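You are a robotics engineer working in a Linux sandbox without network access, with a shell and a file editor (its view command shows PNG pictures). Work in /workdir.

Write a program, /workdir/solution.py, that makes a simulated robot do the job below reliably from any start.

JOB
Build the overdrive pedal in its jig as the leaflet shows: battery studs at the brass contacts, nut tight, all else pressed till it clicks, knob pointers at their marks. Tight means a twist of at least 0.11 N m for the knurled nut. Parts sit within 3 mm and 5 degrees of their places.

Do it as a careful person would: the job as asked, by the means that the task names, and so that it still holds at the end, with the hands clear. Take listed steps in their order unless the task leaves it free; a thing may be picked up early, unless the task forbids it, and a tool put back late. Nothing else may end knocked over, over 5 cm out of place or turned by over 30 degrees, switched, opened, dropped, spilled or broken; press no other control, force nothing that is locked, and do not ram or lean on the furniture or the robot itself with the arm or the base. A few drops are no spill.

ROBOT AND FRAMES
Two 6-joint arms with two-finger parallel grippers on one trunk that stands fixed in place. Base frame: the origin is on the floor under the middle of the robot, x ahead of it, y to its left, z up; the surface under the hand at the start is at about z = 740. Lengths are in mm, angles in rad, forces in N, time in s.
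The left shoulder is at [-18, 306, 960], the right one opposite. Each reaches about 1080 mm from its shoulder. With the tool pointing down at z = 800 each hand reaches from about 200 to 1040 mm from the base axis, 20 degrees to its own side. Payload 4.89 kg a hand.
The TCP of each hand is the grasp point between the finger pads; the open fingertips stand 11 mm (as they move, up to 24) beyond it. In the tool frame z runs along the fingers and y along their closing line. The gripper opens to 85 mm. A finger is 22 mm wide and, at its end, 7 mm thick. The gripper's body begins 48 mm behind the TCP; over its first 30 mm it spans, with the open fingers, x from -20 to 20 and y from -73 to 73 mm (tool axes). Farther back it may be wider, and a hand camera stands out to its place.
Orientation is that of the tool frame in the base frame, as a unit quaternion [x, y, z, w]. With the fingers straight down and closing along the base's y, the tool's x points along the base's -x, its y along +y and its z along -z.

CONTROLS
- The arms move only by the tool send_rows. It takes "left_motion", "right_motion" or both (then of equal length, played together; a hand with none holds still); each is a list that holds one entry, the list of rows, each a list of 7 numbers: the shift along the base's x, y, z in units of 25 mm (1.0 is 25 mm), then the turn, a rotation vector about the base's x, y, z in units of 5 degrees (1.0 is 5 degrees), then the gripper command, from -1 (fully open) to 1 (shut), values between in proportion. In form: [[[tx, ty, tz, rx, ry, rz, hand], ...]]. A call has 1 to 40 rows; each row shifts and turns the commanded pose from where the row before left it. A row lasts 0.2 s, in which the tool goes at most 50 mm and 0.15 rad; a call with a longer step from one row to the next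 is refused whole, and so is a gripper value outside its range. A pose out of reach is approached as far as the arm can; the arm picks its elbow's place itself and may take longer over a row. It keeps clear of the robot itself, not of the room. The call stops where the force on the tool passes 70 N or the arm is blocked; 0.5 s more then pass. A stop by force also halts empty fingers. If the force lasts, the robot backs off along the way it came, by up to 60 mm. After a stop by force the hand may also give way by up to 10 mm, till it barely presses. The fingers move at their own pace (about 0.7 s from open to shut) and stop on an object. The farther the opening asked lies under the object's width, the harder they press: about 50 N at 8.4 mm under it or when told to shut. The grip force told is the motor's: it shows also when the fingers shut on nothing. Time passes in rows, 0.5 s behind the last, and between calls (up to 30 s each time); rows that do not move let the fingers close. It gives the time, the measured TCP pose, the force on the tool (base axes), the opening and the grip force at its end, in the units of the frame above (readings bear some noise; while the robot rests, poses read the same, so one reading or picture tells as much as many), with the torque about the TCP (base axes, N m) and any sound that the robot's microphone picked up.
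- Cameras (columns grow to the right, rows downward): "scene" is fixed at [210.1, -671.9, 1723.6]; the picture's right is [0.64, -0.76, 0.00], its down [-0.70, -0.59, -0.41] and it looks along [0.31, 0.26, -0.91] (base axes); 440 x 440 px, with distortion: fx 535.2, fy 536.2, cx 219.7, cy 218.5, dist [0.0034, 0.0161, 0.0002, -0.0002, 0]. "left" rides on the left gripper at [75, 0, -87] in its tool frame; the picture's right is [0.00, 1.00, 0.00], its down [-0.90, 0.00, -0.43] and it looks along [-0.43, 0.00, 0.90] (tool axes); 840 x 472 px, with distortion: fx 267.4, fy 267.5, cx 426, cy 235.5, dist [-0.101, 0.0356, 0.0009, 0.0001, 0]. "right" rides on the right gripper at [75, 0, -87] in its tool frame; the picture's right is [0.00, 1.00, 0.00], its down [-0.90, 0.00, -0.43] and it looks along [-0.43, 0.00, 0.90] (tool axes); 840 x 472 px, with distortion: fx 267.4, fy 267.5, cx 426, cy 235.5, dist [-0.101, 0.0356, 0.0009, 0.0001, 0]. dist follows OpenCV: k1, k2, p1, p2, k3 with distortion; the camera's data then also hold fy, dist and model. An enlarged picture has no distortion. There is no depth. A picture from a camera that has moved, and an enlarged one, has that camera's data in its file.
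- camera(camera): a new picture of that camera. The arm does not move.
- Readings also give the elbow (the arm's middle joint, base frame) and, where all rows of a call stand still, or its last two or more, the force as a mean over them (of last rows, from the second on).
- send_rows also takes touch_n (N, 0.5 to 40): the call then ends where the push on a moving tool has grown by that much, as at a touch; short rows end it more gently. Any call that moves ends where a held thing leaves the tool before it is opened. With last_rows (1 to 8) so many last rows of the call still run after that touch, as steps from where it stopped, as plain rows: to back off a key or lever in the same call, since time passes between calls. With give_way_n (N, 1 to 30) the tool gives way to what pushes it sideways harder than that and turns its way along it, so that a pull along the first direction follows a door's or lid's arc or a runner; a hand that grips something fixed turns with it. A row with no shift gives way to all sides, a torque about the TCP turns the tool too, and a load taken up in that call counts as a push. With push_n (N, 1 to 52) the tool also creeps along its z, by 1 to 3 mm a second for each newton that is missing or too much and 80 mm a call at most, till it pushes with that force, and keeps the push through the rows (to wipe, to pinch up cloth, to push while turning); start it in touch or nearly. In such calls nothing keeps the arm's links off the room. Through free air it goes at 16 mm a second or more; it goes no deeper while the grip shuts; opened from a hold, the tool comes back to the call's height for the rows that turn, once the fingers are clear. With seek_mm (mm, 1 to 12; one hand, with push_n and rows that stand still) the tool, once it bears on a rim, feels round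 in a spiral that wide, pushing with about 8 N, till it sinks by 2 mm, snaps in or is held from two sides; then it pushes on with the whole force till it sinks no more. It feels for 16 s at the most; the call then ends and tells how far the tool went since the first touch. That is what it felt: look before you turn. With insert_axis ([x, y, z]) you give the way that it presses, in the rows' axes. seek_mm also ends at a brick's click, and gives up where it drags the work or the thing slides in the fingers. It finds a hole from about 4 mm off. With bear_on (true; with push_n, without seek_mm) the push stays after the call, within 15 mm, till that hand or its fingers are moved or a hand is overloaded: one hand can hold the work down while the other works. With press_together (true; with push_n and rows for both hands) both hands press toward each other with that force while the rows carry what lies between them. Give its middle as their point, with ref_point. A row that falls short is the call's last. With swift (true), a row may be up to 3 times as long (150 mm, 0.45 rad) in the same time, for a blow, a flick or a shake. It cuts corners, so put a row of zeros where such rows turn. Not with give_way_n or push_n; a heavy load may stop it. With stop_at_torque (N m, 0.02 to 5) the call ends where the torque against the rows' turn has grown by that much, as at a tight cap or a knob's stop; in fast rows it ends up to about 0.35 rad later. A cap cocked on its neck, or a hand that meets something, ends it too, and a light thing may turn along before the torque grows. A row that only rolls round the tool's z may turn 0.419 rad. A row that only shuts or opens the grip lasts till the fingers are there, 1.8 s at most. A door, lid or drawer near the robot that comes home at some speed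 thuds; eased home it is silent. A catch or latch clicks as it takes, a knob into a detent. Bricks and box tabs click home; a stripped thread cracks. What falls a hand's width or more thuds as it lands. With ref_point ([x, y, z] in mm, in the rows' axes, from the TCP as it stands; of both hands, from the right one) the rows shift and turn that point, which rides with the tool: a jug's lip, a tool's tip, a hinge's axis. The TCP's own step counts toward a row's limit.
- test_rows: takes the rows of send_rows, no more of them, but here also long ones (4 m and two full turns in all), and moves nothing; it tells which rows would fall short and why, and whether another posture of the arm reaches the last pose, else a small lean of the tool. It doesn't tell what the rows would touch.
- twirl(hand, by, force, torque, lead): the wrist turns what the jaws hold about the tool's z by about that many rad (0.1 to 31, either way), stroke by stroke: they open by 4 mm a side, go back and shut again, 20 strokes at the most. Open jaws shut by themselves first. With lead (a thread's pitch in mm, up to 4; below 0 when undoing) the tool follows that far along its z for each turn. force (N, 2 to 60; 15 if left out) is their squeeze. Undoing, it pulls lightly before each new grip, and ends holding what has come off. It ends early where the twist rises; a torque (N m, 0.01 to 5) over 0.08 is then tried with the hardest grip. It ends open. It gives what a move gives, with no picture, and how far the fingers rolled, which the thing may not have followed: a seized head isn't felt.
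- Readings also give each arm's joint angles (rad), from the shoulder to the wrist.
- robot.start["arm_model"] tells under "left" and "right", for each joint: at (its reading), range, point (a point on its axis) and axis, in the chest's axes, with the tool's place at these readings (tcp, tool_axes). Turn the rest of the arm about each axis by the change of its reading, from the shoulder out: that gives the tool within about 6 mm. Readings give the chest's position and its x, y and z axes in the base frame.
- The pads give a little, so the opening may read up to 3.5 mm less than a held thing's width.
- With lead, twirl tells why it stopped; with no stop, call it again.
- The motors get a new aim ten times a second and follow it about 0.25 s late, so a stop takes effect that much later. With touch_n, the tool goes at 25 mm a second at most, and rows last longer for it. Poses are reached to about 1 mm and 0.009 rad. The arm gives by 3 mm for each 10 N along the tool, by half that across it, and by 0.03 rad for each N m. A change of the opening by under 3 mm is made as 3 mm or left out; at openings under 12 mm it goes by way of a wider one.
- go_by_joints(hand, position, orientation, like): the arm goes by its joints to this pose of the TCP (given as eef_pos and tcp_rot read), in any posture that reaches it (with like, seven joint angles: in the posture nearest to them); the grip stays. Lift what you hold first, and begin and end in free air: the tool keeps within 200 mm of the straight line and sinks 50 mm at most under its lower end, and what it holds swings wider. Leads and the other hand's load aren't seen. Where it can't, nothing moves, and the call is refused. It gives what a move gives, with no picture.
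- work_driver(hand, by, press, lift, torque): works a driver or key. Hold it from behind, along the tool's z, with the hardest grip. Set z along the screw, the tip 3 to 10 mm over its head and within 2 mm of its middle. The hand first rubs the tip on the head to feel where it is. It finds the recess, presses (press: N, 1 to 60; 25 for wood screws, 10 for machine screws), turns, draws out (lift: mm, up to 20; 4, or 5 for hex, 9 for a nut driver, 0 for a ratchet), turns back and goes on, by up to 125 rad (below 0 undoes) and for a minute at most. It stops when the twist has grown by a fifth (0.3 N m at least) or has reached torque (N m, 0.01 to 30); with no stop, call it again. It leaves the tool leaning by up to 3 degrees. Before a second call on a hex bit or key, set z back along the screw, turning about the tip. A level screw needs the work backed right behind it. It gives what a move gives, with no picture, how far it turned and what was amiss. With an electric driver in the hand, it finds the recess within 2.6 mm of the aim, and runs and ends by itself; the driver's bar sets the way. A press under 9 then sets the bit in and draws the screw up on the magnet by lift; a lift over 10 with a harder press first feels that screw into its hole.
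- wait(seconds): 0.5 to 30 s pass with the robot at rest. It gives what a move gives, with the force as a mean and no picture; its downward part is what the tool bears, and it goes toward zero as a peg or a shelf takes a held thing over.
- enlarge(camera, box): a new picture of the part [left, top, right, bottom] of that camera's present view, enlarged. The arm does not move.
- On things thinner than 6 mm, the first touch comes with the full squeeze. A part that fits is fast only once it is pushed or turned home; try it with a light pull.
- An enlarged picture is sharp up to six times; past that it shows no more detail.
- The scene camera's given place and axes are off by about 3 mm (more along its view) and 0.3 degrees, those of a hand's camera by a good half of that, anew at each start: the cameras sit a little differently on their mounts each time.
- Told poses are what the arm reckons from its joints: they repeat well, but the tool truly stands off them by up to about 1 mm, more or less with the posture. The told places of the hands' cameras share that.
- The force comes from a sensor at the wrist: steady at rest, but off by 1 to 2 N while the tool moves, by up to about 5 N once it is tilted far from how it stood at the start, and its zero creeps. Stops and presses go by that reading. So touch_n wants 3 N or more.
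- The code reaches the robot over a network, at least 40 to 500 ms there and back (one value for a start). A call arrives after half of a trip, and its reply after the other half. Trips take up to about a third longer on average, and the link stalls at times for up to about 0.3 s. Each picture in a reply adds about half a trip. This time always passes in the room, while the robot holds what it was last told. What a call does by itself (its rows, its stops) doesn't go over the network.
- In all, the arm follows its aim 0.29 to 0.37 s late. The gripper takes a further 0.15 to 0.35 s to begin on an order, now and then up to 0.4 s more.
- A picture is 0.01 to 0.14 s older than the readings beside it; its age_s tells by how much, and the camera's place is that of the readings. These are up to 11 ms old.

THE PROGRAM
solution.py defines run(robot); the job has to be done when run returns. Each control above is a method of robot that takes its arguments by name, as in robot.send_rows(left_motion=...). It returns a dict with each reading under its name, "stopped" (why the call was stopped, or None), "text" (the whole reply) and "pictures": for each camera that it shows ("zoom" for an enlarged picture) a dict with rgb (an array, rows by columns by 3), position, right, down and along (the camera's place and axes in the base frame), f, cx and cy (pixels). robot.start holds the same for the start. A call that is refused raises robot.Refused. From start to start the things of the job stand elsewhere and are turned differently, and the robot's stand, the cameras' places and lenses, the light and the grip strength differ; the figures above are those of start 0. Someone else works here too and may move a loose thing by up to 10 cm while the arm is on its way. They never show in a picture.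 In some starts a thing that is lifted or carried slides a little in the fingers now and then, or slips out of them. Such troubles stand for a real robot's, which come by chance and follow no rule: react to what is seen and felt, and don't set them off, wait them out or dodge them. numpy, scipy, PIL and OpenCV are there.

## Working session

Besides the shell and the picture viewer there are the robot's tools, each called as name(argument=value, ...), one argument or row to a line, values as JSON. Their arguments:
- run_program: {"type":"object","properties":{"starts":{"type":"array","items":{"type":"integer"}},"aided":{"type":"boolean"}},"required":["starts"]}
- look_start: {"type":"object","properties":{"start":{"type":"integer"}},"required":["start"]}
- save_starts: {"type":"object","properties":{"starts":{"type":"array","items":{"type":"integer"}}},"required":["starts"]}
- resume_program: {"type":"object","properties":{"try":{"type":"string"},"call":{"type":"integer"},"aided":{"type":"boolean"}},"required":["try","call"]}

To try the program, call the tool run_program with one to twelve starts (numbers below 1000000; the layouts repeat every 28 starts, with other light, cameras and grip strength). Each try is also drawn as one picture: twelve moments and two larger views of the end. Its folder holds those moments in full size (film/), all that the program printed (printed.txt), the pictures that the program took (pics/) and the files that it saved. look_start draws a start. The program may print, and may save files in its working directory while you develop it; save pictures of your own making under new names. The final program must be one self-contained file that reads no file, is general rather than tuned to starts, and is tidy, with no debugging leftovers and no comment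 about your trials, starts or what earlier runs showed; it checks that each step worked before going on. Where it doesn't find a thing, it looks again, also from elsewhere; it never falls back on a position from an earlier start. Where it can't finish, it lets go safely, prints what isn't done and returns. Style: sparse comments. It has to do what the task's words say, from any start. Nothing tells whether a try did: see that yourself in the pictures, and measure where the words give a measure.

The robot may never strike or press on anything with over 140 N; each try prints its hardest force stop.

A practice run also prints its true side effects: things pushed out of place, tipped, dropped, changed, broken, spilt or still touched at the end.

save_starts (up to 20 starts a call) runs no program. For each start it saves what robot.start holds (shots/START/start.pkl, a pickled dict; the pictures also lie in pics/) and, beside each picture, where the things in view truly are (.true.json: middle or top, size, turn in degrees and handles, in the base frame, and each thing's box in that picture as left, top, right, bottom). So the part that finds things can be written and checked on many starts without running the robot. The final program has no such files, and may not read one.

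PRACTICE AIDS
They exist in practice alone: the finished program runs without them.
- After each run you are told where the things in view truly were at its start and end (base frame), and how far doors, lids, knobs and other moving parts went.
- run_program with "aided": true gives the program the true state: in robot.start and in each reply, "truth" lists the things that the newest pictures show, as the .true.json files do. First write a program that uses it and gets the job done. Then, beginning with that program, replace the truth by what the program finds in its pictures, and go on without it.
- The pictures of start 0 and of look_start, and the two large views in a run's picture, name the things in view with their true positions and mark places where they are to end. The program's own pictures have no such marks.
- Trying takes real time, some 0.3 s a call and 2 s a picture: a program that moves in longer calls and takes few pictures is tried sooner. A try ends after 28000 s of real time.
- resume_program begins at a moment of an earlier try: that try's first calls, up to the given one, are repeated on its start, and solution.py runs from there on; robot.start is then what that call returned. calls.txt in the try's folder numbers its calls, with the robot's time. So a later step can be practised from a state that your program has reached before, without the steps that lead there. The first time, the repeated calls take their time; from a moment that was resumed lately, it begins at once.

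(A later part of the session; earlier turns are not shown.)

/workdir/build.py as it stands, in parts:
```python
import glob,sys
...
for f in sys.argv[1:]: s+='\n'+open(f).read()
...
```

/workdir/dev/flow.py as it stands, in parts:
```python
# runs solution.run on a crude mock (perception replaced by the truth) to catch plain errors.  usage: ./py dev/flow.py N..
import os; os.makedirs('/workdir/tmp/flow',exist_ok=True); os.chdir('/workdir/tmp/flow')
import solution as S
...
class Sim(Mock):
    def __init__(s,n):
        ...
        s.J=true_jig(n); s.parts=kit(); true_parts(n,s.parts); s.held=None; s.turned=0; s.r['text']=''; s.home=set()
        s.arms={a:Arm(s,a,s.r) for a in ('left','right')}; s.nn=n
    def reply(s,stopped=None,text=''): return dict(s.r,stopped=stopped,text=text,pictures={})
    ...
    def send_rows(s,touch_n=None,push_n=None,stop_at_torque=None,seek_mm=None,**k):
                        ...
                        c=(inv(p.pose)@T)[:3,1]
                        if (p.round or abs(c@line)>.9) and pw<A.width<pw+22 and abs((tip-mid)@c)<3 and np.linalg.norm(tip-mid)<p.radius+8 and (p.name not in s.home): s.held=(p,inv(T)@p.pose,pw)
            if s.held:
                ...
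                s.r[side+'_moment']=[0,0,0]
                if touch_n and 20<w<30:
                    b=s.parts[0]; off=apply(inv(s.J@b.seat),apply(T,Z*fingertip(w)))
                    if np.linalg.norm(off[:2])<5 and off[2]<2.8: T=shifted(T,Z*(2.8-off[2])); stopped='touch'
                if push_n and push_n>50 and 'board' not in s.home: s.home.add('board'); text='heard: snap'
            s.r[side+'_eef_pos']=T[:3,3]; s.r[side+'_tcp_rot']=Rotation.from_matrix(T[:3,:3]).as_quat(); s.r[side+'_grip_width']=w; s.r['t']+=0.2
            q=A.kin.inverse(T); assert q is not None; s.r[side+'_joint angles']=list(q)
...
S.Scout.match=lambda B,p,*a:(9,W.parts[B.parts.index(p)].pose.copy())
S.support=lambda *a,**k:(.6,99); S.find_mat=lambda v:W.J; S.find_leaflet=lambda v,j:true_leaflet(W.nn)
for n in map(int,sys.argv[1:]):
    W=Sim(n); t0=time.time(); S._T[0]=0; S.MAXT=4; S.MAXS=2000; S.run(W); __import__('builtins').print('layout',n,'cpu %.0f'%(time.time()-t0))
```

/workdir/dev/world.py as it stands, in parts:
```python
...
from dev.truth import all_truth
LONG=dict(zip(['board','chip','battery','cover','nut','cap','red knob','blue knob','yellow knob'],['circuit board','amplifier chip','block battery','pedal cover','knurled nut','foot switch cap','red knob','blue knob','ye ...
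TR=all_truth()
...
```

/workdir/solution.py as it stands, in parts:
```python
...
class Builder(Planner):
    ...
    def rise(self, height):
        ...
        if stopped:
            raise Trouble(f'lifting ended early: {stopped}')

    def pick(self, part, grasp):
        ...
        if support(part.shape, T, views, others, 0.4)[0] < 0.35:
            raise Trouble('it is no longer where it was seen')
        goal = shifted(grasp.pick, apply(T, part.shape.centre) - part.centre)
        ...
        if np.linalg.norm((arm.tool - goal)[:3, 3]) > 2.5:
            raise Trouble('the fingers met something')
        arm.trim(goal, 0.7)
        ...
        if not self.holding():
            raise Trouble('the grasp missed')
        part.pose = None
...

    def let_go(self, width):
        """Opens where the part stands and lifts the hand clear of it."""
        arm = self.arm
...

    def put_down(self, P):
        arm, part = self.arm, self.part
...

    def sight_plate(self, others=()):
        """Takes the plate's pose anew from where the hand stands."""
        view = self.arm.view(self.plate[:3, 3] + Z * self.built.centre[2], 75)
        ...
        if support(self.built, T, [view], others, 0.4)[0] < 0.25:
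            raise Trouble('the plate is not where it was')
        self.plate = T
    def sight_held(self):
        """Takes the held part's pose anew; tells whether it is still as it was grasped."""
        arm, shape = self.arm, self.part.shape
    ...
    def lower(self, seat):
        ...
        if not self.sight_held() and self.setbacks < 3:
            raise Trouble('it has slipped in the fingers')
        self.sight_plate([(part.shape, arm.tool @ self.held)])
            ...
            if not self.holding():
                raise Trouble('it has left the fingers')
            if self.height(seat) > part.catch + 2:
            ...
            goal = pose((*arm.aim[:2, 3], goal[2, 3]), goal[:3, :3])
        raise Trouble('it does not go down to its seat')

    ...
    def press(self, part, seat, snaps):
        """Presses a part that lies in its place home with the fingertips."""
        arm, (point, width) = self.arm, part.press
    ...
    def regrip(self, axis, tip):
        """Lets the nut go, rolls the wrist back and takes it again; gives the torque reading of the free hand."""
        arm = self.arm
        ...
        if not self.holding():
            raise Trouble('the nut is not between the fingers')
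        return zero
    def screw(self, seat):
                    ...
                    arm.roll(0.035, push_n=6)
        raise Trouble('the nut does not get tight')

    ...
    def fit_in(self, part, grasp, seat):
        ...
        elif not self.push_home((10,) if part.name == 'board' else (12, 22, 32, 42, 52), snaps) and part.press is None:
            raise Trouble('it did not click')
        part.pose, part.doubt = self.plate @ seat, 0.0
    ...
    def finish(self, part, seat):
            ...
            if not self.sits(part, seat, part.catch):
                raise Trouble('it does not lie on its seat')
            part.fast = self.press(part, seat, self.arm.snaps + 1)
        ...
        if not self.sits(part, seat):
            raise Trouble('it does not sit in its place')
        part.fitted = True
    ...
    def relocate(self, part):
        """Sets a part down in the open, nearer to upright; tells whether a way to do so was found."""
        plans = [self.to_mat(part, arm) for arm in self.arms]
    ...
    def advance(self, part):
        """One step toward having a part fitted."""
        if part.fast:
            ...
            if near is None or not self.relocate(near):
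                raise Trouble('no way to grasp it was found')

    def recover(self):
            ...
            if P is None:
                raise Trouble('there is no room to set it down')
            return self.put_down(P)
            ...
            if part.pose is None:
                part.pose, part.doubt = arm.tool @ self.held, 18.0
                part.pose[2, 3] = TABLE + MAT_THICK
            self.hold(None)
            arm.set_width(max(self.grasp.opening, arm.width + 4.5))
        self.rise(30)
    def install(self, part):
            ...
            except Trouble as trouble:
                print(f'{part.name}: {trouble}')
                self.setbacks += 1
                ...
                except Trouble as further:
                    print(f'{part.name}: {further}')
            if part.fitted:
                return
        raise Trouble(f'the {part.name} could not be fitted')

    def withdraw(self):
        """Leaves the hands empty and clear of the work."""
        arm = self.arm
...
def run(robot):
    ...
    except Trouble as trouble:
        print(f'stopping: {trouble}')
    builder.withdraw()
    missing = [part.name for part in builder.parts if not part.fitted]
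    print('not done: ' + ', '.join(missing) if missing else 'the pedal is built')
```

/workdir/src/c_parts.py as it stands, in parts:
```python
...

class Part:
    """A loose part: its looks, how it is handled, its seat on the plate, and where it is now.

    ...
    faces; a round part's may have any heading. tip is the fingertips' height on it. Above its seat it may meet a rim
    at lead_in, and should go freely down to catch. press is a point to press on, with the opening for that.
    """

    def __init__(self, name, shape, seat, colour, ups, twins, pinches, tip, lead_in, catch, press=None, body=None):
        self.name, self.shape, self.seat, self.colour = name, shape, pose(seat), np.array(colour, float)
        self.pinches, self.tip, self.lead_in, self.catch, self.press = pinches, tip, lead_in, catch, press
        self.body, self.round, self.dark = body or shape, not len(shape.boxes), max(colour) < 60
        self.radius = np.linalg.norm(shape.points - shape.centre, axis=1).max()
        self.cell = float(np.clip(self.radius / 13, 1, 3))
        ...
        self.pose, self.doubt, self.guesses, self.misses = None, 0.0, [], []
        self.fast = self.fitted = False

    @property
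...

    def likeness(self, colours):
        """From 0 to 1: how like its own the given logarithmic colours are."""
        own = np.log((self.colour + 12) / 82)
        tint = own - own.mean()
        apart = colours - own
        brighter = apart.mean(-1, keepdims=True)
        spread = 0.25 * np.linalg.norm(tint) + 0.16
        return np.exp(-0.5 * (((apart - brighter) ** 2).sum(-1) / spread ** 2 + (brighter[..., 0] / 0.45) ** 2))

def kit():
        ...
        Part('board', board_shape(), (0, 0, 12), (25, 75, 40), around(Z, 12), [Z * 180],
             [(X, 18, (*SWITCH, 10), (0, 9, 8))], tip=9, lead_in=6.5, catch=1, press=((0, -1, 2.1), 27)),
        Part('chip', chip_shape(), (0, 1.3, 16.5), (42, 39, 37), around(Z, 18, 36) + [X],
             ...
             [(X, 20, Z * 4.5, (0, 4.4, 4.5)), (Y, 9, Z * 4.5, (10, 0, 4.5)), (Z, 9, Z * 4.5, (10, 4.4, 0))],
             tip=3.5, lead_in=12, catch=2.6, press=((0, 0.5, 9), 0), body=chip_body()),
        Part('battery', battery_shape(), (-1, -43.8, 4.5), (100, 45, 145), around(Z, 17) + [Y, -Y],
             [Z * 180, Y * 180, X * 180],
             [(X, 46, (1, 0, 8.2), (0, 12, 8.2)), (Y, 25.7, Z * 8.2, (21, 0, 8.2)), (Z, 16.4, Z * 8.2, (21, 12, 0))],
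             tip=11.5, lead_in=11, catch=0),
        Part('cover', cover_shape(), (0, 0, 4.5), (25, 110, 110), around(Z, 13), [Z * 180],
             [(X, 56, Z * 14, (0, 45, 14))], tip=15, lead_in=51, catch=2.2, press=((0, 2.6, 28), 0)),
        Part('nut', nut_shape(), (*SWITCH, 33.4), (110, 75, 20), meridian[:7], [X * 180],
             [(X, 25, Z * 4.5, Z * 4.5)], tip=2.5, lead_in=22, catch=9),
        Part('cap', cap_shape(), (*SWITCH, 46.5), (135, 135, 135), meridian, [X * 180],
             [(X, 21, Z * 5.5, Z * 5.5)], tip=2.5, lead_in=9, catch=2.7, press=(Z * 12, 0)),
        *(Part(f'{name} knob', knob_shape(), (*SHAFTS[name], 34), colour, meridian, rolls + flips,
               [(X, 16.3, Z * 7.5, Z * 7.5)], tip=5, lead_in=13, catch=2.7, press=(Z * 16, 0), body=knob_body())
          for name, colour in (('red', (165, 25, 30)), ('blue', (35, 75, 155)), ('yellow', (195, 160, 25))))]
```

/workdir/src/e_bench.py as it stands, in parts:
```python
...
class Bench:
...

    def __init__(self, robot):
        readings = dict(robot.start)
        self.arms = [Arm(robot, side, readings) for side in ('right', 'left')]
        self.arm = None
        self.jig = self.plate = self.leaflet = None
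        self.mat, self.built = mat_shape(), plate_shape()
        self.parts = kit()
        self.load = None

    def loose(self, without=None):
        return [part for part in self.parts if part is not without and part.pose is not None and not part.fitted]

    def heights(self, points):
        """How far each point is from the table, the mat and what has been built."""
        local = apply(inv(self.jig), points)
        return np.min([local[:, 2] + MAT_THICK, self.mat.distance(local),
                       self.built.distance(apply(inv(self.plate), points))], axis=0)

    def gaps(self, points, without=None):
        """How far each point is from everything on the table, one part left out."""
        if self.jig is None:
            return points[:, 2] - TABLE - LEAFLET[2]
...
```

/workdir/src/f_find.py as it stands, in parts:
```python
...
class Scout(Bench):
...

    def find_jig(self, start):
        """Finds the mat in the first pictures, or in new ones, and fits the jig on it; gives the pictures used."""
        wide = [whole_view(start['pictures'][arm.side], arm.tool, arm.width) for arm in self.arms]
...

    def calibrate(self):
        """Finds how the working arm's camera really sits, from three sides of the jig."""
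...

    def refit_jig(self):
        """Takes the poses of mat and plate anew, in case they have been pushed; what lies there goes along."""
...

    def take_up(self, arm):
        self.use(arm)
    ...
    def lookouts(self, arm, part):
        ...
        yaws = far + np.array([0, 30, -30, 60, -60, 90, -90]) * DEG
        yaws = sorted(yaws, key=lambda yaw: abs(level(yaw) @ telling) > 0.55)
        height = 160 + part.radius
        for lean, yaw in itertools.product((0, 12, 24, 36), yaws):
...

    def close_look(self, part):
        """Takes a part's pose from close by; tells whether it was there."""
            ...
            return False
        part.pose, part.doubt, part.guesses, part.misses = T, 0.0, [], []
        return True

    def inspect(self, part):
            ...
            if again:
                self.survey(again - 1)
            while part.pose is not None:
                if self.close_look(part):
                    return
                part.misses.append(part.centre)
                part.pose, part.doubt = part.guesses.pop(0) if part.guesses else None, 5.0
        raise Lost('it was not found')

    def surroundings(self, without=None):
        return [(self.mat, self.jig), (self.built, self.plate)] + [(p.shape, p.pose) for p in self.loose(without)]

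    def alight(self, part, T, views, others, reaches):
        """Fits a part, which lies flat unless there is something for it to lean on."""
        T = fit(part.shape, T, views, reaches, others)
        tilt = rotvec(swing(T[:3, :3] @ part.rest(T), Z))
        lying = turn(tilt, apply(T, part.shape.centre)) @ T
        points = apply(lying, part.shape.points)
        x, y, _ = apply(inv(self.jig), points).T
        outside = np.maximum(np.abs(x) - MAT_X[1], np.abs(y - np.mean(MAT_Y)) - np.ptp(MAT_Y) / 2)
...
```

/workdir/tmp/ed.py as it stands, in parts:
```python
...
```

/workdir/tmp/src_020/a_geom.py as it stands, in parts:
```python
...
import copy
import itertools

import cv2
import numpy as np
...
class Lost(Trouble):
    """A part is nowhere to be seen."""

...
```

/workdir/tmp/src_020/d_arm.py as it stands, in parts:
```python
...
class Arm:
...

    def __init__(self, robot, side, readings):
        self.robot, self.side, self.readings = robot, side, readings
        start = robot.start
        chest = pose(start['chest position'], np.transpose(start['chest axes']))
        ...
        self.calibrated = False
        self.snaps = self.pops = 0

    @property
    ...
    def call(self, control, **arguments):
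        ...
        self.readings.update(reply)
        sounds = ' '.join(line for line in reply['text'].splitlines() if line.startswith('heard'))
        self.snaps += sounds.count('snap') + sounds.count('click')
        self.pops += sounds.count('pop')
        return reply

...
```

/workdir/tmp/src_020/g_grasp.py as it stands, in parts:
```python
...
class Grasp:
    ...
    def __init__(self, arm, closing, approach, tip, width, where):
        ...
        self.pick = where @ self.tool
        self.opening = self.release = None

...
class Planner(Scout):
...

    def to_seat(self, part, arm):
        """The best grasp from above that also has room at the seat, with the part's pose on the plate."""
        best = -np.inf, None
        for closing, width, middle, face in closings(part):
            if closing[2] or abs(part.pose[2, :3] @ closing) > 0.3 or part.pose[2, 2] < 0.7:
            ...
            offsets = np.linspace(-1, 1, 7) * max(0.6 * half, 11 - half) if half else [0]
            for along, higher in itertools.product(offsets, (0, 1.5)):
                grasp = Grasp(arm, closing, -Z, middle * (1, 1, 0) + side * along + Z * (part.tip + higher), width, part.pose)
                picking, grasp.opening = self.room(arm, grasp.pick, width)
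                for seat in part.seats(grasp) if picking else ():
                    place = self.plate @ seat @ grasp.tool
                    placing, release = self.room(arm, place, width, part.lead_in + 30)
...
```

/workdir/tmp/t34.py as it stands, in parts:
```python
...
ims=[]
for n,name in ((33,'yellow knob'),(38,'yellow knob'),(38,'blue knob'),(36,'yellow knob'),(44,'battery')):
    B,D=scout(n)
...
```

```bash
cd /workdir; export OMP_NUM_THREADS=1; cat > src/h_build.py <<'EOF'
# ---------------------------------------------------------------- handling

class Handler(Planner):
    """Takes, carries and sets down parts. held is the pose of the part in the hand, in the tool's frame."""

    def __init__(self, robot):
        super().__init__(robot)
        self.part = self.grasp = self.held = None

    def hold(self, held):
        self.held = held
        self.load = None if held is None else apply(held, self.part.shape.points[::3])

    def holding(self):
        return self.held is not None and -4 < self.arm.width - self.grasp.width < 2.5

    def rise(self, height):
        arm = self.arm
        goal = shifted(arm.aim, upward(arm.aim) * height)
        stopped = arm.move(goal, step=5, touch_n=12)['stopped']
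        if stopped and self.held is None and np.linalg.norm(arm.force) < 5:
            stopped = arm.move(goal, step=5, touch_n=12)['stopped']
        if stopped:
            raise Trouble(f'lifting ended early: {stopped}')

    def grip(self, part, grasp):
        """Comes down on a part, after a last look at it, and shuts the fingers."""
        arm = grasp.arm
        self.take_up(arm)
        self.travel(shifted(grasp.pick, upward(grasp.pick) * 45), grasp.opening)
        views, others = [arm.view(part.centre, part.radius + 8)], self.surroundings(part)
        prior = part.pose, (1.5, 1.5, 0.1, 0.003, 0.003, 0.005), np.eye(3)
        T = fit(part.shape, part.pose, views, (2, 1.2, 0.8), others, prior)
        if support(part.shape, T, views, others) < 0.35:
            raise Trouble('it is no longer where it was seen')
        goal = shifted(grasp.pick, apply(T, part.shape.centre) - part.centre)
        arm.move(shifted(goal, upward(goal) * 35), goal, step=5, touch_n=7)
        if np.linalg.norm((arm.tool - goal)[:3, 3]) > 2.5:
            raise Trouble('the fingers met something')
        arm.trim(goal, 0.7)
        arm.set_width(0)
        astray = inv(arm.tool) @ goal
        self.part, self.grasp = part, grasp
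        self.hold(shifted(astray, -Y * astray[1, 3]) @ inv(grasp.tool))
        if not self.holding():
            part.doubt = 8.0
            raise Trouble('the grasp missed')

    def pick(self, part, grasp):
        self.grip(part, grasp)
        part.pose = None
        self.rise(20)

    def let_go(self, width):
        """Opens where the part stands and lifts the hand clear of it."""
        arm = self.arm
        if np.linalg.norm(arm.force) > 4:
            arm.push(2)
        arm.set_width(width)
        self.hold(None)
        self.rise(45)

    def put_down(self, P):
        arm, part = self.arm, self.part
        goal = P @ inv(self.held)
        self.travel(shifted(goal, Z * 16))
        arm.move(shifted(goal, -Z * 2.5), step=2, touch_n=4)
        P = arm.tool @ self.held
        part.pose, part.doubt = turn(rotvec(swing(P[:3, :3] @ part.rest(P), Z)), apply(P, part.shape.centre)) @ P, 7.0
        self.let_go(self.grasp.width + 8.5)

    def relocate(self, part):
        """Sets a part down in the open, nearer to upright; tells whether a way to do so was found."""
        plans = [self.to_mat(part, arm) for arm in self.arms]
        _, grasp, P = max(plans, key=lambda plan: plan[0] + 3 * (plan[1] is not None and plan[1].arm is self.arm))
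        if grasp is not None:
            self.pick(part, grasp)
            self.put_down(P)
        return grasp is not None

    def check_hold(self):
        """Takes the held part's pose anew; tells whether it is still as it was grasped."""
        arm, shape = self.arm, self.part.shape
        views = [arm.view(apply(arm.tool @ self.held, shape.centre), self.part.radius + 10)]
        tool = views[0].tool
        P, axes, spin = tool @ self.held, tool[:3, :3], 0.1 if self.part.round else 0.02
        kept = fit(shape, P, views, (2, 1.2, 0.7), prior=(P, (1, 0.4, 0.03, 0.001, 0.001, spin), axes))
        starts = [tool @ turn(Y * a, Z * 15) @ shifted(self.held, X * x) for a in (-0.15, 0, 0.15) for x in (-4, 0, 4)]
        slid = max((fit(shape, T, views, (4, 2.5, 1.5, 0.8), prior=(T, (4, 0.4, 3, 0.002, 0.2, spin), axes)) for T in starts),
                   key=lambda T: support(shape, T, views))
        scores = [support(shape, T, views) for T in (kept, slid)]
        firm = scores[1] < 1.25 * scores[0] + 0.03
        self.hold(inv(tool) @ (kept if firm else slid))
        return firm and scores[0] > 0.2 and np.linalg.norm(apply(kept, shape.centre) - apply(P, shape.centre)) < 2.5

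    def free_hand(self):
        """Frees the hand after a mishap; what it still carries goes back on the mat."""
        arm, part = self.arm, self.part
        if self.held is not None and part.pose is None:
            if self.holding():
                if np.linalg.norm(arm.force) > 4:
                    arm.move(arm.tool)
                self.rise(part.lead_in + 10)
                up = (self.grasp.pick @ inv(self.grasp.tool))[2, :3]
                P = self.landing(part, self.grasp, Z if up[2] > 0.5 else up, self.free_spots(part, arm))
                if P is None:
                    raise Trouble('there is no room to set it down')
                return self.put_down(P)
            part.pose, part.doubt = arm.tool @ self.held, 18.0
            while (gap := self.heights(apply(part.pose, part.shape.points)).min()) > 2:
                part.pose = shifted(part.pose, -Z * gap)
        if self.held is None:
            self.rise(30)
        else:
            self.let_go(max(self.grasp.release, arm.width + 4.5))

    def withdraw(self):
        """Leaves the hands empty and clear of the work."""
        arm = self.arm
        if self.held is not None:
            if self.holding() and self.part.pose is None:
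                arm.move(shifted(arm.aim, -Z * 150), step=4, touch_n=4)
            self.let_go(self.grasp.width + 8)
        if arm is not None:
            arm.move(shifted(arm.aim, Z * 60), step=5, touch_n=12)


# ---------------------------------------------------------------- building

LEAD, TIGHT, WRIST_END = 1.5, 0.165, 2.9


class Builder(Handler):
    """Takes each part to its seat and makes it fast there."""

    def __init__(self, robot):
        super().__init__(robot)
        self.loosened = 0

    def home(self, part):
        """Tells whether a part is fast, going by the clicks and pops heard; other pops are counted as loosened."""
        while self.sounds:
            clicked = self.sounds.pop(0) != 'pop'
            if part.press and part.fast != clicked:
                part.fast = clicked
            elif not clicked:
                self.loosened += 1
        return part.fast

    def sight_plate(self, others):
        """Takes the plate's pose anew from where the hand stands."""
        view = self.arm.view(self.plate[:3, 3] + Z * self.built.centre[2], 75)
        prior = self.plate, (1, 1, 0.15, 0.002, 0.002, 0.005), np.eye(3)
        T = fit(self.built, self.plate, [view], (2, 1.2, 0.7), others, prior)
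        if support(self.built, T, [view], others) < 0.25:
            raise Trouble('the plate is not where it was')
        self.plate = T

    def height(self, P, part):
        return (inv(self.plate @ part.seat) @ P)[2, 3]

    def line_up(self, part, seat):
        """Brings the held part to just above its seat, going by fresh pictures; gives the tool's pose at the seat."""
        arm = self.arm
        hover = shifted(self.plate @ seat @ inv(self.held), Z * (CROSSING - seat[2, 3] + 1))
        self.travel(hover @ pose(Y * 65 * (part.radius > 40)))
        if not self.check_hold() and self.setbacks < 4:
            raise Trouble('it has slipped in the fingers')
        self.sight_plate([(part.shape, arm.tool @ self.held)])
        goal = self.plate @ seat @ inv(self.held)
        self.travel(shifted(goal, Z * (part.lead_in + 3)))
        arm.trim(shifted(goal, Z * (part.lead_in + 3)), 0.7)
        return goal

    def lower(self, part, seat):
        """Brings the held part down till it bears on its seat, feeling round for it if it meets a rim."""
        arm = self.arm

        def down():
            if not self.holding():
                raise Trouble('it has left the fingers')
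            return self.home(part) or self.height(arm.tool @ self.held, part) < part.catch + 2

        for _ in range(2):
            goal = self.line_up(part, seat)
            for seeking in (False, True):
                if seeking:
                    arm.send([arm.aim] * 3, push_n=10, seek_mm=2.5)
                    goal = pose((*arm.aim[:2, 3], goal[2, 3]), goal[:3, :3])
                arm.move(shifted(goal, -Z * 1.5), step=2.5, touch_n=6)
                if down() or (arm.push(8) and down()):
                    return
            arm.push(1)
            self.rise(part.lead_in)
        raise Trouble('it does not go down to its seat')

    def push_home(self, part, most):
        """Pushes harder and harder till the part clicks."""
        for force in (10, 20, 31, 42, 52):
            if force <= most and not self.home(part):
                self.arm.push(force)

    def bring(self, part, grasp, seat):
        self.pick(part, grasp)
        try:
            self.lower(part, seat)
            self.push_home(part, part.shove)
            part.pose = self.plate @ seat
        finally:
            if self.home(part):
                part.pose = self.plate @ seat
        part.doubt, part.tries = 0.0, 0
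        if part.name == 'nut':
            part.pose = shifted(part.pose, Z * part.catch)
            self.screw(part)
        self.let_go(grasp.release)

    def press(self, part):
        """Presses a part that lies in its place home with the fingertips."""
        arm, (point, width) = self.arm, part.press
        part.pose = self.plate @ part.seat
        far, spot = heading(self.plate[:3, 1]), apply(part.pose, point)
        poses = [pose(spot + Z * fingertip(width), hand_axes(far + a * np.pi / 2)) for a in range(4)]
        poses = [T for T in poses if self.gaps(apply(shifted(T, Z * 1.5), finger_points(width))).min() > 0.3
                 and arm.kin.reaches(T) and arm.kin.reaches(shifted(T, Z * 48))]
        if poses:
            goal = min(poses, key=lambda T: abs(arm.kin.inverse(T)[5] - arm.kin.inverse(arm.aim)[5]))
            self.travel(shifted(goal, Z * 48), width)
            arm.trim(shifted(goal, Z * 48), 0.7)
            arm.move(shifted(goal, -Z * 2), step=4, touch_n=6)
            if arm.tool[2, 3] - goal[2, 3] < part.catch + 2.5:
                self.push_home(part, 52)
                if not self.home(part):
                    arm.move(shifted(arm.aim, -Z * 3.5), step=1.2)
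            arm.push(2)
            self.rise(48)

    def twist(self):
        readings = []
        for _ in range(3):
            self.arm.call('wait', seconds=0.5)
            readings.append(self.arm.twist)
        return np.mean(readings)

    def regrip(self, axis, tip):
        """Lets the nut go, rolls the wrist back and takes it again; gives the torque reading of the free hand."""
        arm = self.arm
        arm.push(1, 2)
        arm.set_width(self.grasp.width + 8)
        arm.roll(-WRIST_END - arm.wrist)
        goal = pose((*axis, tip + fingertip(self.grasp.width)), hand_axes(heading(-arm.tool[:3, 0])))
        arm.move(goal)
        arm.trim(goal, 0.7)
        zero = self.twist()
        arm.set_width(0)
        if not self.holding():
            raise Trouble('the nut is not between the fingers')
        return zero

    def screw(self, part):
        """Turns the held nut down stroke by stroke, slowly at the last, till it is tight."""
        arm = self.arm
        arm.push(6)
        axis, floor = arm.tool[:2, 3], (self.plate @ part.seat)[2, 3]
        to_go, zero = min(self.height(part.pose, part), part.catch) / LEAD * 2 * np.pi, None
        while to_go > -5 * np.pi:
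            if zero is None or arm.wrist > WRIST_END - 0.1:
                zero = self.regrip(axis, floor + part.tip + max(to_go, 0) * LEAD / (2 * np.pi))
            before, free = arm.wrist, WRIST_END - arm.wrist
            if to_go > 4.5:
                reply = arm.roll(min(free, to_go - 4), push_n=6, stop_at_torque=0.12)
            else:
                reply = arm.roll(min(free, 2), 0.1, push_n=6, stop_at_torque=0.08)
            to_go -= max(arm.wrist - before, 0.1)
            if reply['stopped'] or arm.twist - zero > 0.1:
                if arm.wrist > WRIST_END - 0.5:
                    zero = self.regrip(axis, floor + part.tip + max(to_go, 0) * LEAD / (2 * np.pi))
                for nudges in range(14):
                    twist = self.twist() - zero
                    if twist > TIGHT:
                        part.fast = True
                        return
                    if twist < 0.04 and nudges > 2:
                        break
                    arm.roll(0.035, push_n=6)
        raise Trouble('the nut does not get tight')

    def grip_seated(self, part, seat):
        """Grips a part on its seat so that it can be turned to the given pose on the plate."""
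        plan = self.to_seat(part, self.arm, seat)
        if not plan:
            raise Trouble('there is no room to grip it')
        self.grip(part, plan[0])

    def sits(self, part, spare=0.0):
        """Looks whether a part sits in its place, or at most spare above it. A knob may point anywhere."""
        self.sight_plate([(part.shape, self.plate @ part.seat)])
        T = S = self.plate @ part.seat
        views, others = [self.arm.view(apply(S, part.shape.centre), part.radius + 8)], [(self.built, self.plate)]
        spread = 0.2, 0.2, 3, 0.004, 0.004, 0.1
        if part.knob:
            T = fit(part.body, T, views, (3, 2, 1.2), others, (T, spread, np.eye(3)))
            T = max((T @ turn(Z * a * DEG) for a in range(0, 360, 6)), key=lambda U: evidence(part.shape, U, views, 0.5, others))
        T = fit(part.shape, T, views, (1.5, 1, 0.7) if part.knob else (3, 2, 1.2, 0.7), others, (T, spread, np.eye(3)))
        part.pose, off = T if part.knob else S, inv(S) @ T
        return (support(part.shape, T, views, others) > 0.3 and np.linalg.norm(off[:3, 3]) < 2.8 + spare
                and (part.round or np.linalg.norm(rotvec(off)) < 5 * DEG))

    def point(self, part):
        """Turns a knob till its pointer is at the mark."""
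        for turns in range(7):
            error = heading((inv(self.plate @ part.seat) @ part.pose)[:3, 0])
            if abs(error) < (2.2 if turns < 3 else 3.5) * DEG:
                return
            by = np.clip(error, -0.6, 0.6)
            self.grip_seated(part, part.seat @ turn(Z * (error - by)))
            self.arm.roll(by, 0.1, stop_at_torque=0.12)
            self.let_go(self.grasp.release)
            if not self.sits(part):
                break
        raise Trouble('its pointer is not at the mark')

    def finish(self, part):
        """Sees to it that a part that lies on its seat is fast, and checks it."""
        part.tries += 1
        if part.name == 'nut' and not part.fast:
            self.grip_seated(part, part.seat)
            self.screw(part)
            self.let_go(self.grasp.release)
        if part.press and not self.home(part):
            if not self.sits(part, part.catch):
                raise Trouble('it does not lie on its seat')
            self.press(part)
            if not self.home(part):
                raise Trouble('it did not click')
        if not self.sits(part):
            part.fast &= part.name != 'nut'
            if not part.fast or part.knob or part.tries < 3:
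                raise Trouble('it does not sit in its place')
        if part.knob:
            self.point(part)
        self.mark(part, True)

    def on_seat(self, part):
        """Tells whether a part that is not yet fast lies on its seat, and is to be left there."""
        off = inv(self.plate @ part.seat) @ part.pose
        turned = 0 if part.round else np.arccos(min(abs(off[0, 0]) if part.name == 'chip' else off[0, 0], 1))
        threaded = part.name == 'nut' and off[2, 3] < part.catch - 1
        return (np.hypot(*off[:2, 3]) < 2.5 and off[2, 3] < part.catch + 2.5 and max(angle(off[:3, 2], Z), turned) < 6 * DEG
                and (part.tries < 2 or threaded))

    def advance(self, part):
        """One step toward having a part fitted."""
        if not self.home(part):
            self.inspect(part)
        if part.fast or self.on_seat(part):
            return self.finish(part)
        for arm in sorted(self.arms, key=lambda arm: arm is not self.arm):
            plan = self.to_seat(part, arm)
            if plan:
                self.bring(part, *plan)
                return self.finish(part)
        if not self.relocate(part):
            near = min(self.loose(part), key=lambda p: np.linalg.norm(p.centre - part.centre) - p.radius, default=None)
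            if near is not None:
                self.inspect(near)
            if near is None or not self.relocate(near):
                raise Trouble('no way to grasp it was found')

    def install(self, part):
        self.setbacks = 0
        for _ in range(14):
            try:
                if self.held is not None:
                    self.free_hand()
                self.advance(part)
            except Lost as lost:
                raise Trouble(f'the {lost} was not found')
            except Trouble as trouble:
                print(f'{part.name}: {trouble}')
                self.setbacks += 1
                try:
                    self.free_hand()
                    self.refit_jig()
                except Trouble as further:
                    print(f'{part.name}: {further}')
            if part.fitted:
                return
        raise Trouble(f'the {part.name} could not be fitted')

    def mend(self):
        """After a pop, presses the fitted parts again till as many have clicked."""
        for part in reversed(self.parts):
            if self.loosened and part.fitted and part.press:
                part.fast = False
                self.press(part)
                self.loosened -= self.home(part)
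                part.fast = True
        if self.loosened:
            print('a pop was heard, but no fitted part clicked again')
            self.loosened = 0

    def build(self, start):
        self.look_round(start)
        for part in self.parts:
            self.install(part)
            self.mend()
        for part in self.parts:
            if part.knob:
                self.overlook()
                self.mark(part, False)
                self.install(part)


def run(robot):
    builder = Builder(robot)
    try:
        builder.build(robot.start)
    except Trouble as trouble:
        print(f'stopping: {trouble}')
    try:
        builder.withdraw()
    except Trouble as trouble:
        print(f'withdrawing: {trouble}')
    missing = [part.name for part in builder.parts if not part.fitted]
    print('not done: ' + ', '.join(missing) if missing else 'the pedal is built')
EOF
python3 - <<'EOF'
import sys; sys.path.insert(0,'tmp')
from ed import sub
sub('d_arm.py','''    def __init__(self, robot, side, readings):
        self.robot, self.side, self.readings = robot, side, readings
''','''    def __init__(self, robot, side, readings, sounds):
        self.robot, self.side, self.readings, self.sounds = robot, side, readings, sounds
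''')
sub('d_arm.py','''        self.snaps = self.pops = 0
''','')
sub('d_arm.py','''        sounds = ' '.join(line for line in reply['text'].splitlines() if line.startswith('heard'))
        self.snaps += sounds.count('snap') + sounds.count('click')
        self.pops += sounds.count('pop')
''','''        for line in reply['text'].splitlines():
            if line.startswith('heard'):
                self.sounds += re.findall('snap|click|pop', line)
''')
sub('a_geom.py','import itertools\n','import itertools\nimport re\n')
sub('a_geom.py','"""A part is nowhere to be seen."""','"""The named part is nowhere to be seen."""')
sub('e_bench.py','''        readings = dict(robot.start)
        self.arms = [Arm(robot, side, readings) for side in ('right', 'left')]
''','''        readings, self.sounds = dict(robot.start), []
        self.arms = [Arm(robot, side, readings, self.sounds) for side in ('right', 'left')]
''')
sub('e_bench.py','''        self.load = None

''','''        self.load = None
        self.random, self.setbacks = np.random.default_rng(0), 0

    def whim(self):
        """Noise for scores, so that a plan that failed is not bound to be chosen again."""
        return self.random.normal() * min(self.setbacks, 3) * 0.5

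    def mark(self, part, fitted):
        part.fitted, self.built = fitted, plate_shape()
        for other in self.parts:
            if other.fitted:
                self.built.include(other.shape, other.seat[:3, 3])

''')
sub('g_grasp.py','''    def __init__(self, robot):
        super().__init__(robot)
        self.random, self.setbacks = np.random.default_rng(0), 0

    def whim(self):
        """Noise for the scores, so that a plan that failed is not bound to be chosen again."""
        return self.random.normal() * min(self.setbacks, 3) * 0.5

''','')
sub('g_grasp.py','def to_seat(self, part, arm):','def to_seat(self, part, arm, only=None):')
sub('g_grasp.py','''                for seat in part.seats(grasp) if picking else ():
''','''                seats = part.seats(grasp) if only is None else [only]
                for seat in seats if picking else ():
''')
sub('g_grasp.py','self.opening = self.release = None','self.opening, self.release = None, width + 8')
sub('c_parts.py','''at lead_in, and should go freely down to catch. press is a point to press on, with the opening for that.
    """

    def __init__(self, name, shape, seat, colour, ups, twins, pinches, tip, lead_in, catch, press=None, body=None):
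        self.name, self.shape, self.seat, self.colour = name, shape, pose(seat), np.array(colour, float)
        self.pinches, self.tip, self.lead_in, self.catch, self.press = pinches, tip, lead_in, catch, press
        self.body, self.round, self.dark = body or shape, not len(shape.boxes), max(colour) < 60
''','''at lead_in, and should go freely down to catch. shove is the hardest push while it is held. A part that clicks
    has press: a point to press on, with the opening for that.
    """

    def __init__(self, name, shape, seat, colour, ups, twins, pinches, tip, lead_in, catch, shove, press=None, body=None):
        self.name, self.shape, self.seat, self.colour = name, shape, pose(seat), np.array(colour, float)
        self.pinches, self.tip, self.lead_in, self.catch = pinches, tip, lead_in, catch
        self.shove, self.press, self.body = shove, press, body or shape
        self.round, self.dark, self.knob = not len(shape.boxes), max(colour) < 60, name.endswith('knob')
''')
sub('c_parts.py',"        self.fast = self.fitted = False\n","        self.fast, self.fitted, self.tries = False, False, 0\n")
sub('c_parts.py',"catch=1, press","catch=1, shove=10, press")
sub('c_parts.py',"catch=2.6, press","catch=2.6, shove=42, press")
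sub('c_parts.py',"lead_in=11, catch=0)","lead_in=11, catch=0.6, shove=10)")
sub('c_parts.py',"(-1, -43.8, 4.5)","(-1, -43.8, 5.1)")
sub('c_parts.py',"catch=2.2, press","catch=2.2, shove=42, press")
sub('c_parts.py',"catch=9)","catch=9, shove=0)")
sub('c_parts.py',"catch=2.7, press=(Z * 12","catch=2.7, shove=20, press=(Z * 12")
sub('c_parts.py',"catch=2.7, press=(Z * 16, 0), body","catch=2.7, shove=20, press=(Z * 16, 0),\n               body")
sub('c_parts.py','''    def likeness(self, colours):
        """From 0 to 1: how like its own the given logarithmic colours are."""
        own = np.log((self.colour + 12) / 82)
        tint = own - own.mean()
        apart = colours - own
        brighter = apart.mean(-1, keepdims=True)
        spread = 0.25 * np.linalg.norm(tint) + 0.16
''','''    def likeness(self, colours):
        """From 0 to 1: how like its own the given logarithmic colours are."""
        apart = colours - np.log((self.colour + 12) / 82)
        brighter = apart.mean(-1, keepdims=True)
        spread = 0.25 * np.linalg.norm(tint(self.colour)) + 0.16
''')
sub('c_parts.py','''class Part:
''','''def tint(colour):
    return np.log(colour + 12.0) - np.log(colour + 12.0).mean()


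class Part:
''')
sub('f_find.py','''        yaws = sorted(yaws, key=lambda yaw: abs(level(yaw) @ telling) > 0.55)
''','''        yaws = sorted(yaws, key=lambda yaw: 3 * (abs(level(yaw) @ telling) > 0.55) + abs(yaw - far) + self.whim())
''')
sub('f_find.py','''        part.pose, part.doubt, part.guesses, part.misses = T, 0.0, [], []
''','''        if part.knob:
            colour = np.median(sample(views[0].rgb, views[0].project(apply(T, part.shape.points))[0]), axis=0)
            if max((p for p in self.parts if p.knob), key=lambda p: unit(tint(p.colour)) @ tint(colour)) is not part:
                return False
        part.pose, part.doubt, part.guesses, part.misses = T, 0.0, [], []
''')
sub('f_find.py','''                self.survey(again - 1)
            while part.pose is not None:
                if self.close_look(part):
                    return
                part.misses.append(part.centre)
                part.pose, part.doubt = part.guesses.pop(0) if part.guesses else None, 5.0
        raise Lost('it was not found')
''','''                self.survey(again - 1)
            places = [] if part.pose is None else [(part.pose, part.doubt)]
            places += [(T, 5.0) for T in part.guesses]
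            if again % 2:  # the survey leaves out the pedal itself
                places += [(self.fallen(part, self.plate @ pose((0, y, 120))), 20.0) for y in (0, 45, -45)]
            for part.pose, part.doubt in places:
                if self.close_look(part):
                    return
                part.misses.append(part.centre)
            part.pose, part.guesses = None, []
        raise Lost(part.name)

    def fallen(self, part, T):
        """Where a part would first touch if it fell straight down."""
        while (gap := self.heights(apply(T, part.shape.points)).min()) > 2:
            T = shifted(T, -Z * gap)
        return T
''')
sub('h_build.py','''            part.pose, part.doubt = arm.tool @ self.held, 18.0
            while (gap := self.heights(apply(part.pose, part.shape.points)).min()) > 2:
                part.pose = shifted(part.pose, -Z * gap)
''','''            part.pose, part.doubt = self.fallen(part, arm.tool @ self.held), 18.0
''')
sub('f_find.py','''    def take_up(self, arm):''','''    def overlook(self):
        """Brings the camera over the plate."""
        far = heading(self.jig[:3, 1])
        eyes = [apply(self.plate, (0, y, 200)) for y in (30, 0, -40, -80)]
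        T = self.stand(self.arm, eyes, [far], (0, 10, 20, 30))
        if T is not None and np.linalg.norm((T - self.arm.aim)[:3, 3]) > 5:
            self.travel(T, 85)

    def take_up(self, arm):''')
EOF
cat > dev/log.py <<'EOF'


# ---- development logging
import time as _time, builtins as _b, pickle as _pk
_LOG=open('log.txt','w',buffering=1)
_RD=[{}]; _N=[0]; _PIC=[0]; _TRUTH={}
_LONG=dict(zip(['board','chip','battery','cover','nut','cap','red knob','blue knob','yellow knob'],['circuit board','amplifier chip','block battery','pedal cover','knurled nut','foot switch cap','red knob','blue knob','yellow knob']))
def log(*a): _b.print(*a,file=_LOG)
MAXT,MAXS,_T=9,1400,[0]
class _Stop(BaseException): pass
def print(*a):
    log('!!',*a); _b.print(round(_RD[0].get('t',0)),*[str(x)[:70] for x in a]); _T[0]+=1
    if _T[0]>=MAXT or _RD[0].get('t',0)>MAXS: raise _Stop
_run=run
def run(robot):
    try: _run(robot)
    except _Stop: robot.camera(camera='right')
    finally: _pk.dump(_STATES,open('states.pkl','wb'))
def show(T): return 'None' if T is None else f'{np.round(T[:3,3],2).tolist()} yaw {np.degrees(heading(T[:3,0])):.1f} tilt {np.degrees(angle(T[:3,2],Z)):.1f}'
def _tr(p):
    t=_TRUTH.get(_LONG[p.name]); return '' if t is None else f" TRUE {t['centre']} yaw {t['yaw']} tilt {t['tilt']}"
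_STATES={}; _B=[None]
_init=Bench.__init__
def _binit(self,robot): _init(self,robot); _B[0]=self
Bench.__init__=_binit
_call=Arm.call
def _logged(self,control,**k):
    r=_call(self,control,**k); _N[0]+=1; _RD[0]=self.readings
    for t in r.get('truth',[]): _TRUTH[t['name']]=t
    if r.get('pictures'):
        B=_B[0]; _STATES[_N[0]]=dict(jig=B.jig,plate=B.plate,leaflet=B.leaflet,side=self.side,mount=self.mount,told=self.told_mount,width=self.width,held=B.held,parts=[(p.pose,p.doubt,p.fitted) for p in B.parts])
    rows=k.get(self.side+'_motion',[[]])[0]
    more=' | '.join(l.replace('the force on the tool changed by as much as was asked','TOUCH').split('; the commanded')[0][:140] for l in r['text'].split('\n') if l and not l.startswith(('left','right','chest','t:','truth','zoom')))
    T=self.tool
    if self.readings['t']>MAXS: print('out of time')
    log(f"   #{_N[0]} t{self.readings['t']:.1f} {self.side[0]} {control}", len(rows) or '', {a:b for a,b in k.items() if 'motion' not in a} or '',
        *([] if r.get('pictures') else [np.round(T[:3,3],1).tolist(), f'lean {np.degrees(angle(T[:3,2],-Z)):.0f} q6 {self.wrist:.2f} F', self.force.tolist(), f'M {self.twist:.2f} w {self.width}', more]))
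    return r
Arm.call=_logged
def _wrap(cls,name,after):
    f=getattr(cls,name)
    def g(self,*a,**k):
        t0=_time.process_time(); log('>',name,*[x.name for x in a if isinstance(x,Part)]); r=f(self,*a,**k); log('<',name,f'cpu {_time.process_time()-t0:.1f}',after(self,r,*a)); return r
    setattr(cls,name,g)
def _where(p): return 'None' if p.pose is None else f'{np.round(p.centre,1).tolist()}'+show(p.pose).split(']')[1]
def _g(g): return 'None' if g is None else f'{g.arm.side} w {g.width} open {g.opening:.1f} tool {show(g.tool)} pick lean {np.degrees(angle(g.pick[:3,2],-Z)):.0f}'
_wrap(Scout,'find_jig',lambda s,r,*a:show(s.jig))
_wrap(Scout,'calibrate',lambda s,r,*a:show(s.plate)+' mount '+str(np.round((s.arm.mount-s.arm.told_mount)[:3,3],2)))
_wrap(Scout,'refit_jig',lambda s,r,*a:show(s.jig))
_wrap(Scout,'locate',lambda s,r,*a:'leaflet '+show(s.leaflet)+''.join(f'\n      {p.name} {_where(p)}{_tr(p)}' for p in s.parts if not p.fitted))
_wrap(Scout,'close_look',lambda s,r,p:f'{r} {_where(p)}{_tr(p)}')
_wrap(Planner,'to_seat',lambda s,r,*a:_g(r and r[0]))
_wrap(Planner,'to_mat',lambda s,r,*a:f'{r[0]:.1f} {_g(r[1])} -> {show(r[2])}')
_wrap(Handler,'grip',lambda s,r,*a:show(s.held))
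_wrap(Handler,'put_down',lambda s,r,*a:_where(s.part))
_wrap(Handler,'check_hold',lambda s,r:f'{r} {show(s.held)} centre {np.round(apply(s.arm.tool@s.held,s.part.shape.centre),1)}{_tr(s.part)}')
_wrap(Builder,'sight_plate',lambda s,r,*a:show(s.plate))
_wrap(Builder,'lower',lambda s,r,p,seat:show(inv(s.plate@seat)@s.arm.tool@s.held))
_wrap(Builder,'press',lambda s,r,p:p.fast)
_wrap(Builder,'screw',lambda s,r,*a:r)
_wrap(Builder,'point',lambda s,r,p:_where(p))
_wrap(Builder,'sits',lambda s,r,p,*a:f'{r} {_where(p)}{_tr(p)}')
_wrap(Handler,'free_hand',lambda s,r:'')
def _spy(f):
    def g(shape,T,*a,**k):
        r=f(shape,T,*a,**k)
        import sys as _s
        who=_s._getframe(1).f_code.co_name
        if who in ('close_look','grip','sits','find_jig','check_hold','sight_plate'): log(f'      {f.__name__} in {who}: {r:.2f} at',show(T))
        return r
    return g
support,certainty=_spy(support),_spy(certainty)
EOF
sed -i "s/Arm(s,a,s.r)/Arm(s,a,s.r,[])/; s/S.support=lambda \*a,\*\*k:(.6,99);/S.support=S.certainty=lambda *a,**k:.6; S.tint=lambda c:np.zeros(3) if not np.any(c) else np.log(c+12.)-np.log(c+12.).mean(); S.best_shift=lambda s,T,*a:T;/; s/S.MAXT=4/S.MAXT=6/" dev/flow.py
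python3 - <<'EOF'
import sys; sys.path.insert(0,'/workdir/tmp')
from ed import sub
sub('/workdir/dev/flow.py',"""                if touch_n and 20<w<30:
                    b=s.parts[0]; off=apply(inv(s.J@b.seat),apply(T,Z*fingertip(w)))
                    if np.linalg.norm(off[:2])<5 and off[2]<2.8: T=shifted(T,Z*(2.8-off[2])); stopped='touch'
                if push_n and push_n>50 and 'board' not in s.home: s.home.add('board'); text='heard: snap'
""","""                for b in s.parts:
                    if b.press and abs(b.press[1]-w)<1 and np.linalg.norm((b.pose-s.J@b.seat)[:2,3])<3:
                        off=apply(inv(s.J@b.seat),apply(T,Z*fingertip(w)))-b.press[0]
                        if np.linalg.norm(off[:2])<3 and off[2]<1.01:
                            if touch_n: T=shifted(T,Z*(1-off[2])); stopped='touch'
                            if push_n and push_n>30 and b.name not in s.home: s.home.add(b.name); text='heard: snap'
""")
sub('/workdir/dev/flow.py',"and (p.name not in s.home): s.held","and (p.name not in s.home or p.knob): s.held")
sub('/workdir/dev/flow.py',"for n in map(int","""_cl=S.Scout.close_look
def cl(B,p):
    S.sample=lambda im,uv,_s=S.sample: np.tile(p.colour,(3,1)) if im.dtype==np.uint8 else _s(im,uv)
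    r=_cl(B,p); S.sample=sample; return r
S.Scout.close_look=cl
_sits=S.Builder.sits
def sits(B,p,*a):
    r=_sits(B,p,*a); q=W.parts[B.parts.index(p)]
    if p.knob:
        if not hasattr(q,'once'): q.once=1; q.pose=q.pose@turn(Z*np.random.uniform(-1,1))
        p.pose=B.plate@p.seat@turn(Z*heading((inv(W.J)@q.pose)[:3,0]))
    return r
S.Builder.sits=sits
for n in map(int""")
EOF
python3 build.py dev/log.py; time ./py dev/flow.py 1 4; grep -E "^< (point|press)" tmp/flow/log.txt
```

```text
504 yellow knob: there is no room to grip it
516 yellow knob: there is no room to grip it
529 yellow knob: there is no room to grip it
542 yellow knob: there is no room to grip it
556 yellow knob: there is no room to grip it
569 yellow knob: there is no room to grip it
layout 1 cpu 28
688 yellow knob: there is no room to grip it
704 yellow knob: there is no room to grip it
717 yellow knob: there is no room to grip it
730 yellow knob: there is no room to grip it
744 yellow knob: there is no room to grip it
757 yellow knob: there is no room to grip it
layout 4 cpu 40
< press cpu 0.1 True
< press cpu 0.1 True
< press cpu 0.1 True
< point cpu 1.0 [512.1, -456.0, 793.1] yaw -90.0 tilt 0.0
< press cpu 0.1 True
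< point cpu 0.9 [512.1, -486.0, 793.1] yaw -90.0 tilt 0.0
< press cpu 0.1 True
< press cpu 0.1 True
< press cpu 0.0 True
< press cpu 0.1 True
< point cpu 1.0 [791.0, 4.2, 793.1] yaw -45.0 tilt 0.0
< press cpu 0.1 True
< point cpu 1.6 [812.2, -17.0, 793.1] yaw -45.0 tilt 0.0
< press cpu 0.1 True
real	1m8.808s
user	1m6.744s
sys	0m1.681s
```

```bash
cd /workdir; export OMP_NUM_THREADS=1; python3 - <<'EOF'
import sys; sys.path.insert(0,'tmp')
from ed import sub
sub('g_grasp.py','''        """The best grasp from above that also has room at the seat, with the part's pose on the plate."""
        best = -np.inf, None
''','''        """The best grasp from above that also has room at the seat (or only at a given pose on the plate), with that seat."""
        best, heights = (-np.inf, None), (0, 1.5) if only is None or not part.knob else (2, 5)
''')
sub('g_grasp.py','itertools.product(offsets, (0, 1.5))','itertools.product(offsets, heights)')
sub('h_build.py','''    def grip_seated(self, part, seat):
        """Grips a part on its seat so that it can be turned to the given pose on the plate."""
        plan = self.to_seat(part, self.arm, seat)
        if not plan:
            raise Trouble('there is no room to grip it')
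        self.grip(part, plan[0])
''','''    def grip_seated(self, part, turns):
        """Grips a part on its seat with room for the first of the given clockwise turns that has any; gives that turn."""
        for by in turns:
            plan = self.to_seat(part, self.arm, inv(self.plate) @ part.pose @ turn(-Z * by))
            if plan:
                self.grip(part, plan[0])
                return by
        raise Trouble('there is no room to grip it')
''')
sub('h_build.py','''        for turns in range(7):
''','''        for turns in range(9):
''')
sub('h_build.py','''            by = np.clip(error, -0.6, 0.6)
            self.grip_seated(part, part.seat @ turn(Z * (error - by)))
''','''            by = self.grip_seated(part, [np.clip(error, -most, most) for most in (0.7, 0.45, 0.2)])
''')
sub('h_build.py','self.grip_seated(part, part.seat)','self.grip_seated(part, [0])')
EOF
python3 build.py; cat > tmp/t46.py <<'EOF'
from dev.world import *
from dev.mock import Mock
for n in (1,13,4):
    B=Builder(Mock(n)); B.jig=B.plate=true_jig(n); B.leaflet=true_leaflet(n); B.arm=A=B.arms[0]
    A.aim=pose(B.plate[:3,3]+Z*150,hand_axes(heading(B.plate[:3,1])))
    for p in B.parts: B.mark(p,True)
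    for p in B.parts[6:]:
        B.mark(p,False); out=[]
        for e in (0.1,0.3,-0.3,0.45,0.7,-0.7):
            p.pose=B.plate@p.seat@turn(Z*e); plan=B.to_seat(p,A,p.seat)
            out.append('-' if not plan else f"{e}:h{np.degrees(heading((inv(B.plate)@plan[0].pick)[:3,1])):.0f} z{plan[0].tool[2,3]-23.8:.0f} o{plan[0].opening:.0f} r{plan[0].release:.0f}")
        print(n,p.name,out); B.mark(p,True)
EOF
./py tmp/t46.py
```

```text
1 red knob ['0.1:h-114 z7 o27 r25', '0.3:h-118 z7 o27 r21', '-0.3:h-122 z7 o27 r21', '0.45:h-109 z7 o27 r21', '0.7:h-125 z10 o27 r21', '-0.7:h-115 z10 o27 r21']
1 blue knob ['0.1:h126 z7 o27 r25', '0.3:h122 z7 o27 r21', '-0.3:h118 z7 o27 r21', '0.45:h131 z7 o27 r21', '0.7:h115 z10 o27 r21', '-0.7:h125 z10 o27 r21']
1 yellow knob ['0.1:h-174 z7 o27 r25', '0.3:h-178 z7 o27 r21', '-0.3:h178 z7 o27 r21', '0.45:h-169 z7 o27 r21', '0.7:h175 z10 o27 r21', '-0.7:h-175 z10 o27 r21']
13 red knob ['0.1:h-114 z7 o27 r25', '0.3:h-118 z7 o27 r21', '-0.3:h-122 z7 o27 r21', '0.45:h-109 z7 o27 r21', '0.7:h-125 z10 o27 r21', '-0.7:h-115 z10 o27 r21']
13 blue knob ['0.1:h126 z7 o27 r25', '0.3:h122 z7 o27 r21', '-0.3:h118 z7 o27 r21', '0.45:h131 z7 o27 r21', '0.7:h115 z10 o27 r21', '-0.7:h125 z10 o27 r21']
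13 yellow knob ['0.1:h-174 z7 o27 r25', '0.3:h-178 z7 o27 r21', '-0.3:h178 z7 o27 r21', '0.45:h-169 z7 o27 r21', '0.7:h175 z10 o27 r21', '-0.7:h-175 z10 o27 r21']
4 red knob ['0.1:h-114 z7 o27 r25', '0.3:h-118 z7 o27 r21', '-0.3:h-122 z7 o27 r21', '0.45:h-109 z7 o27 r21', '0.7:h-125 z10 o27 r21', '-0.7:h-115 z10 o27 r21']
4 blue knob ['0.1:h126 z7 o27 r25', '0.3:h122 z7 o27 r21', '-0.3:h118 z7 o27 r21', '0.45:h131 z7 o27 r21', '0.7:h115 z10 o27 r21', '-0.7:h125 z10 o27 r21']
4 yellow knob ['0.1:h-174 z7 o27 r25', '0.3:h-178 z7 o27 r21', '-0.3:h178 z7 o27 r21', '0.45:h-169 z7 o27 r21', '0.7:h175 z10 o27 r21', '-0.7:h-175 z10 o27 r21']
```

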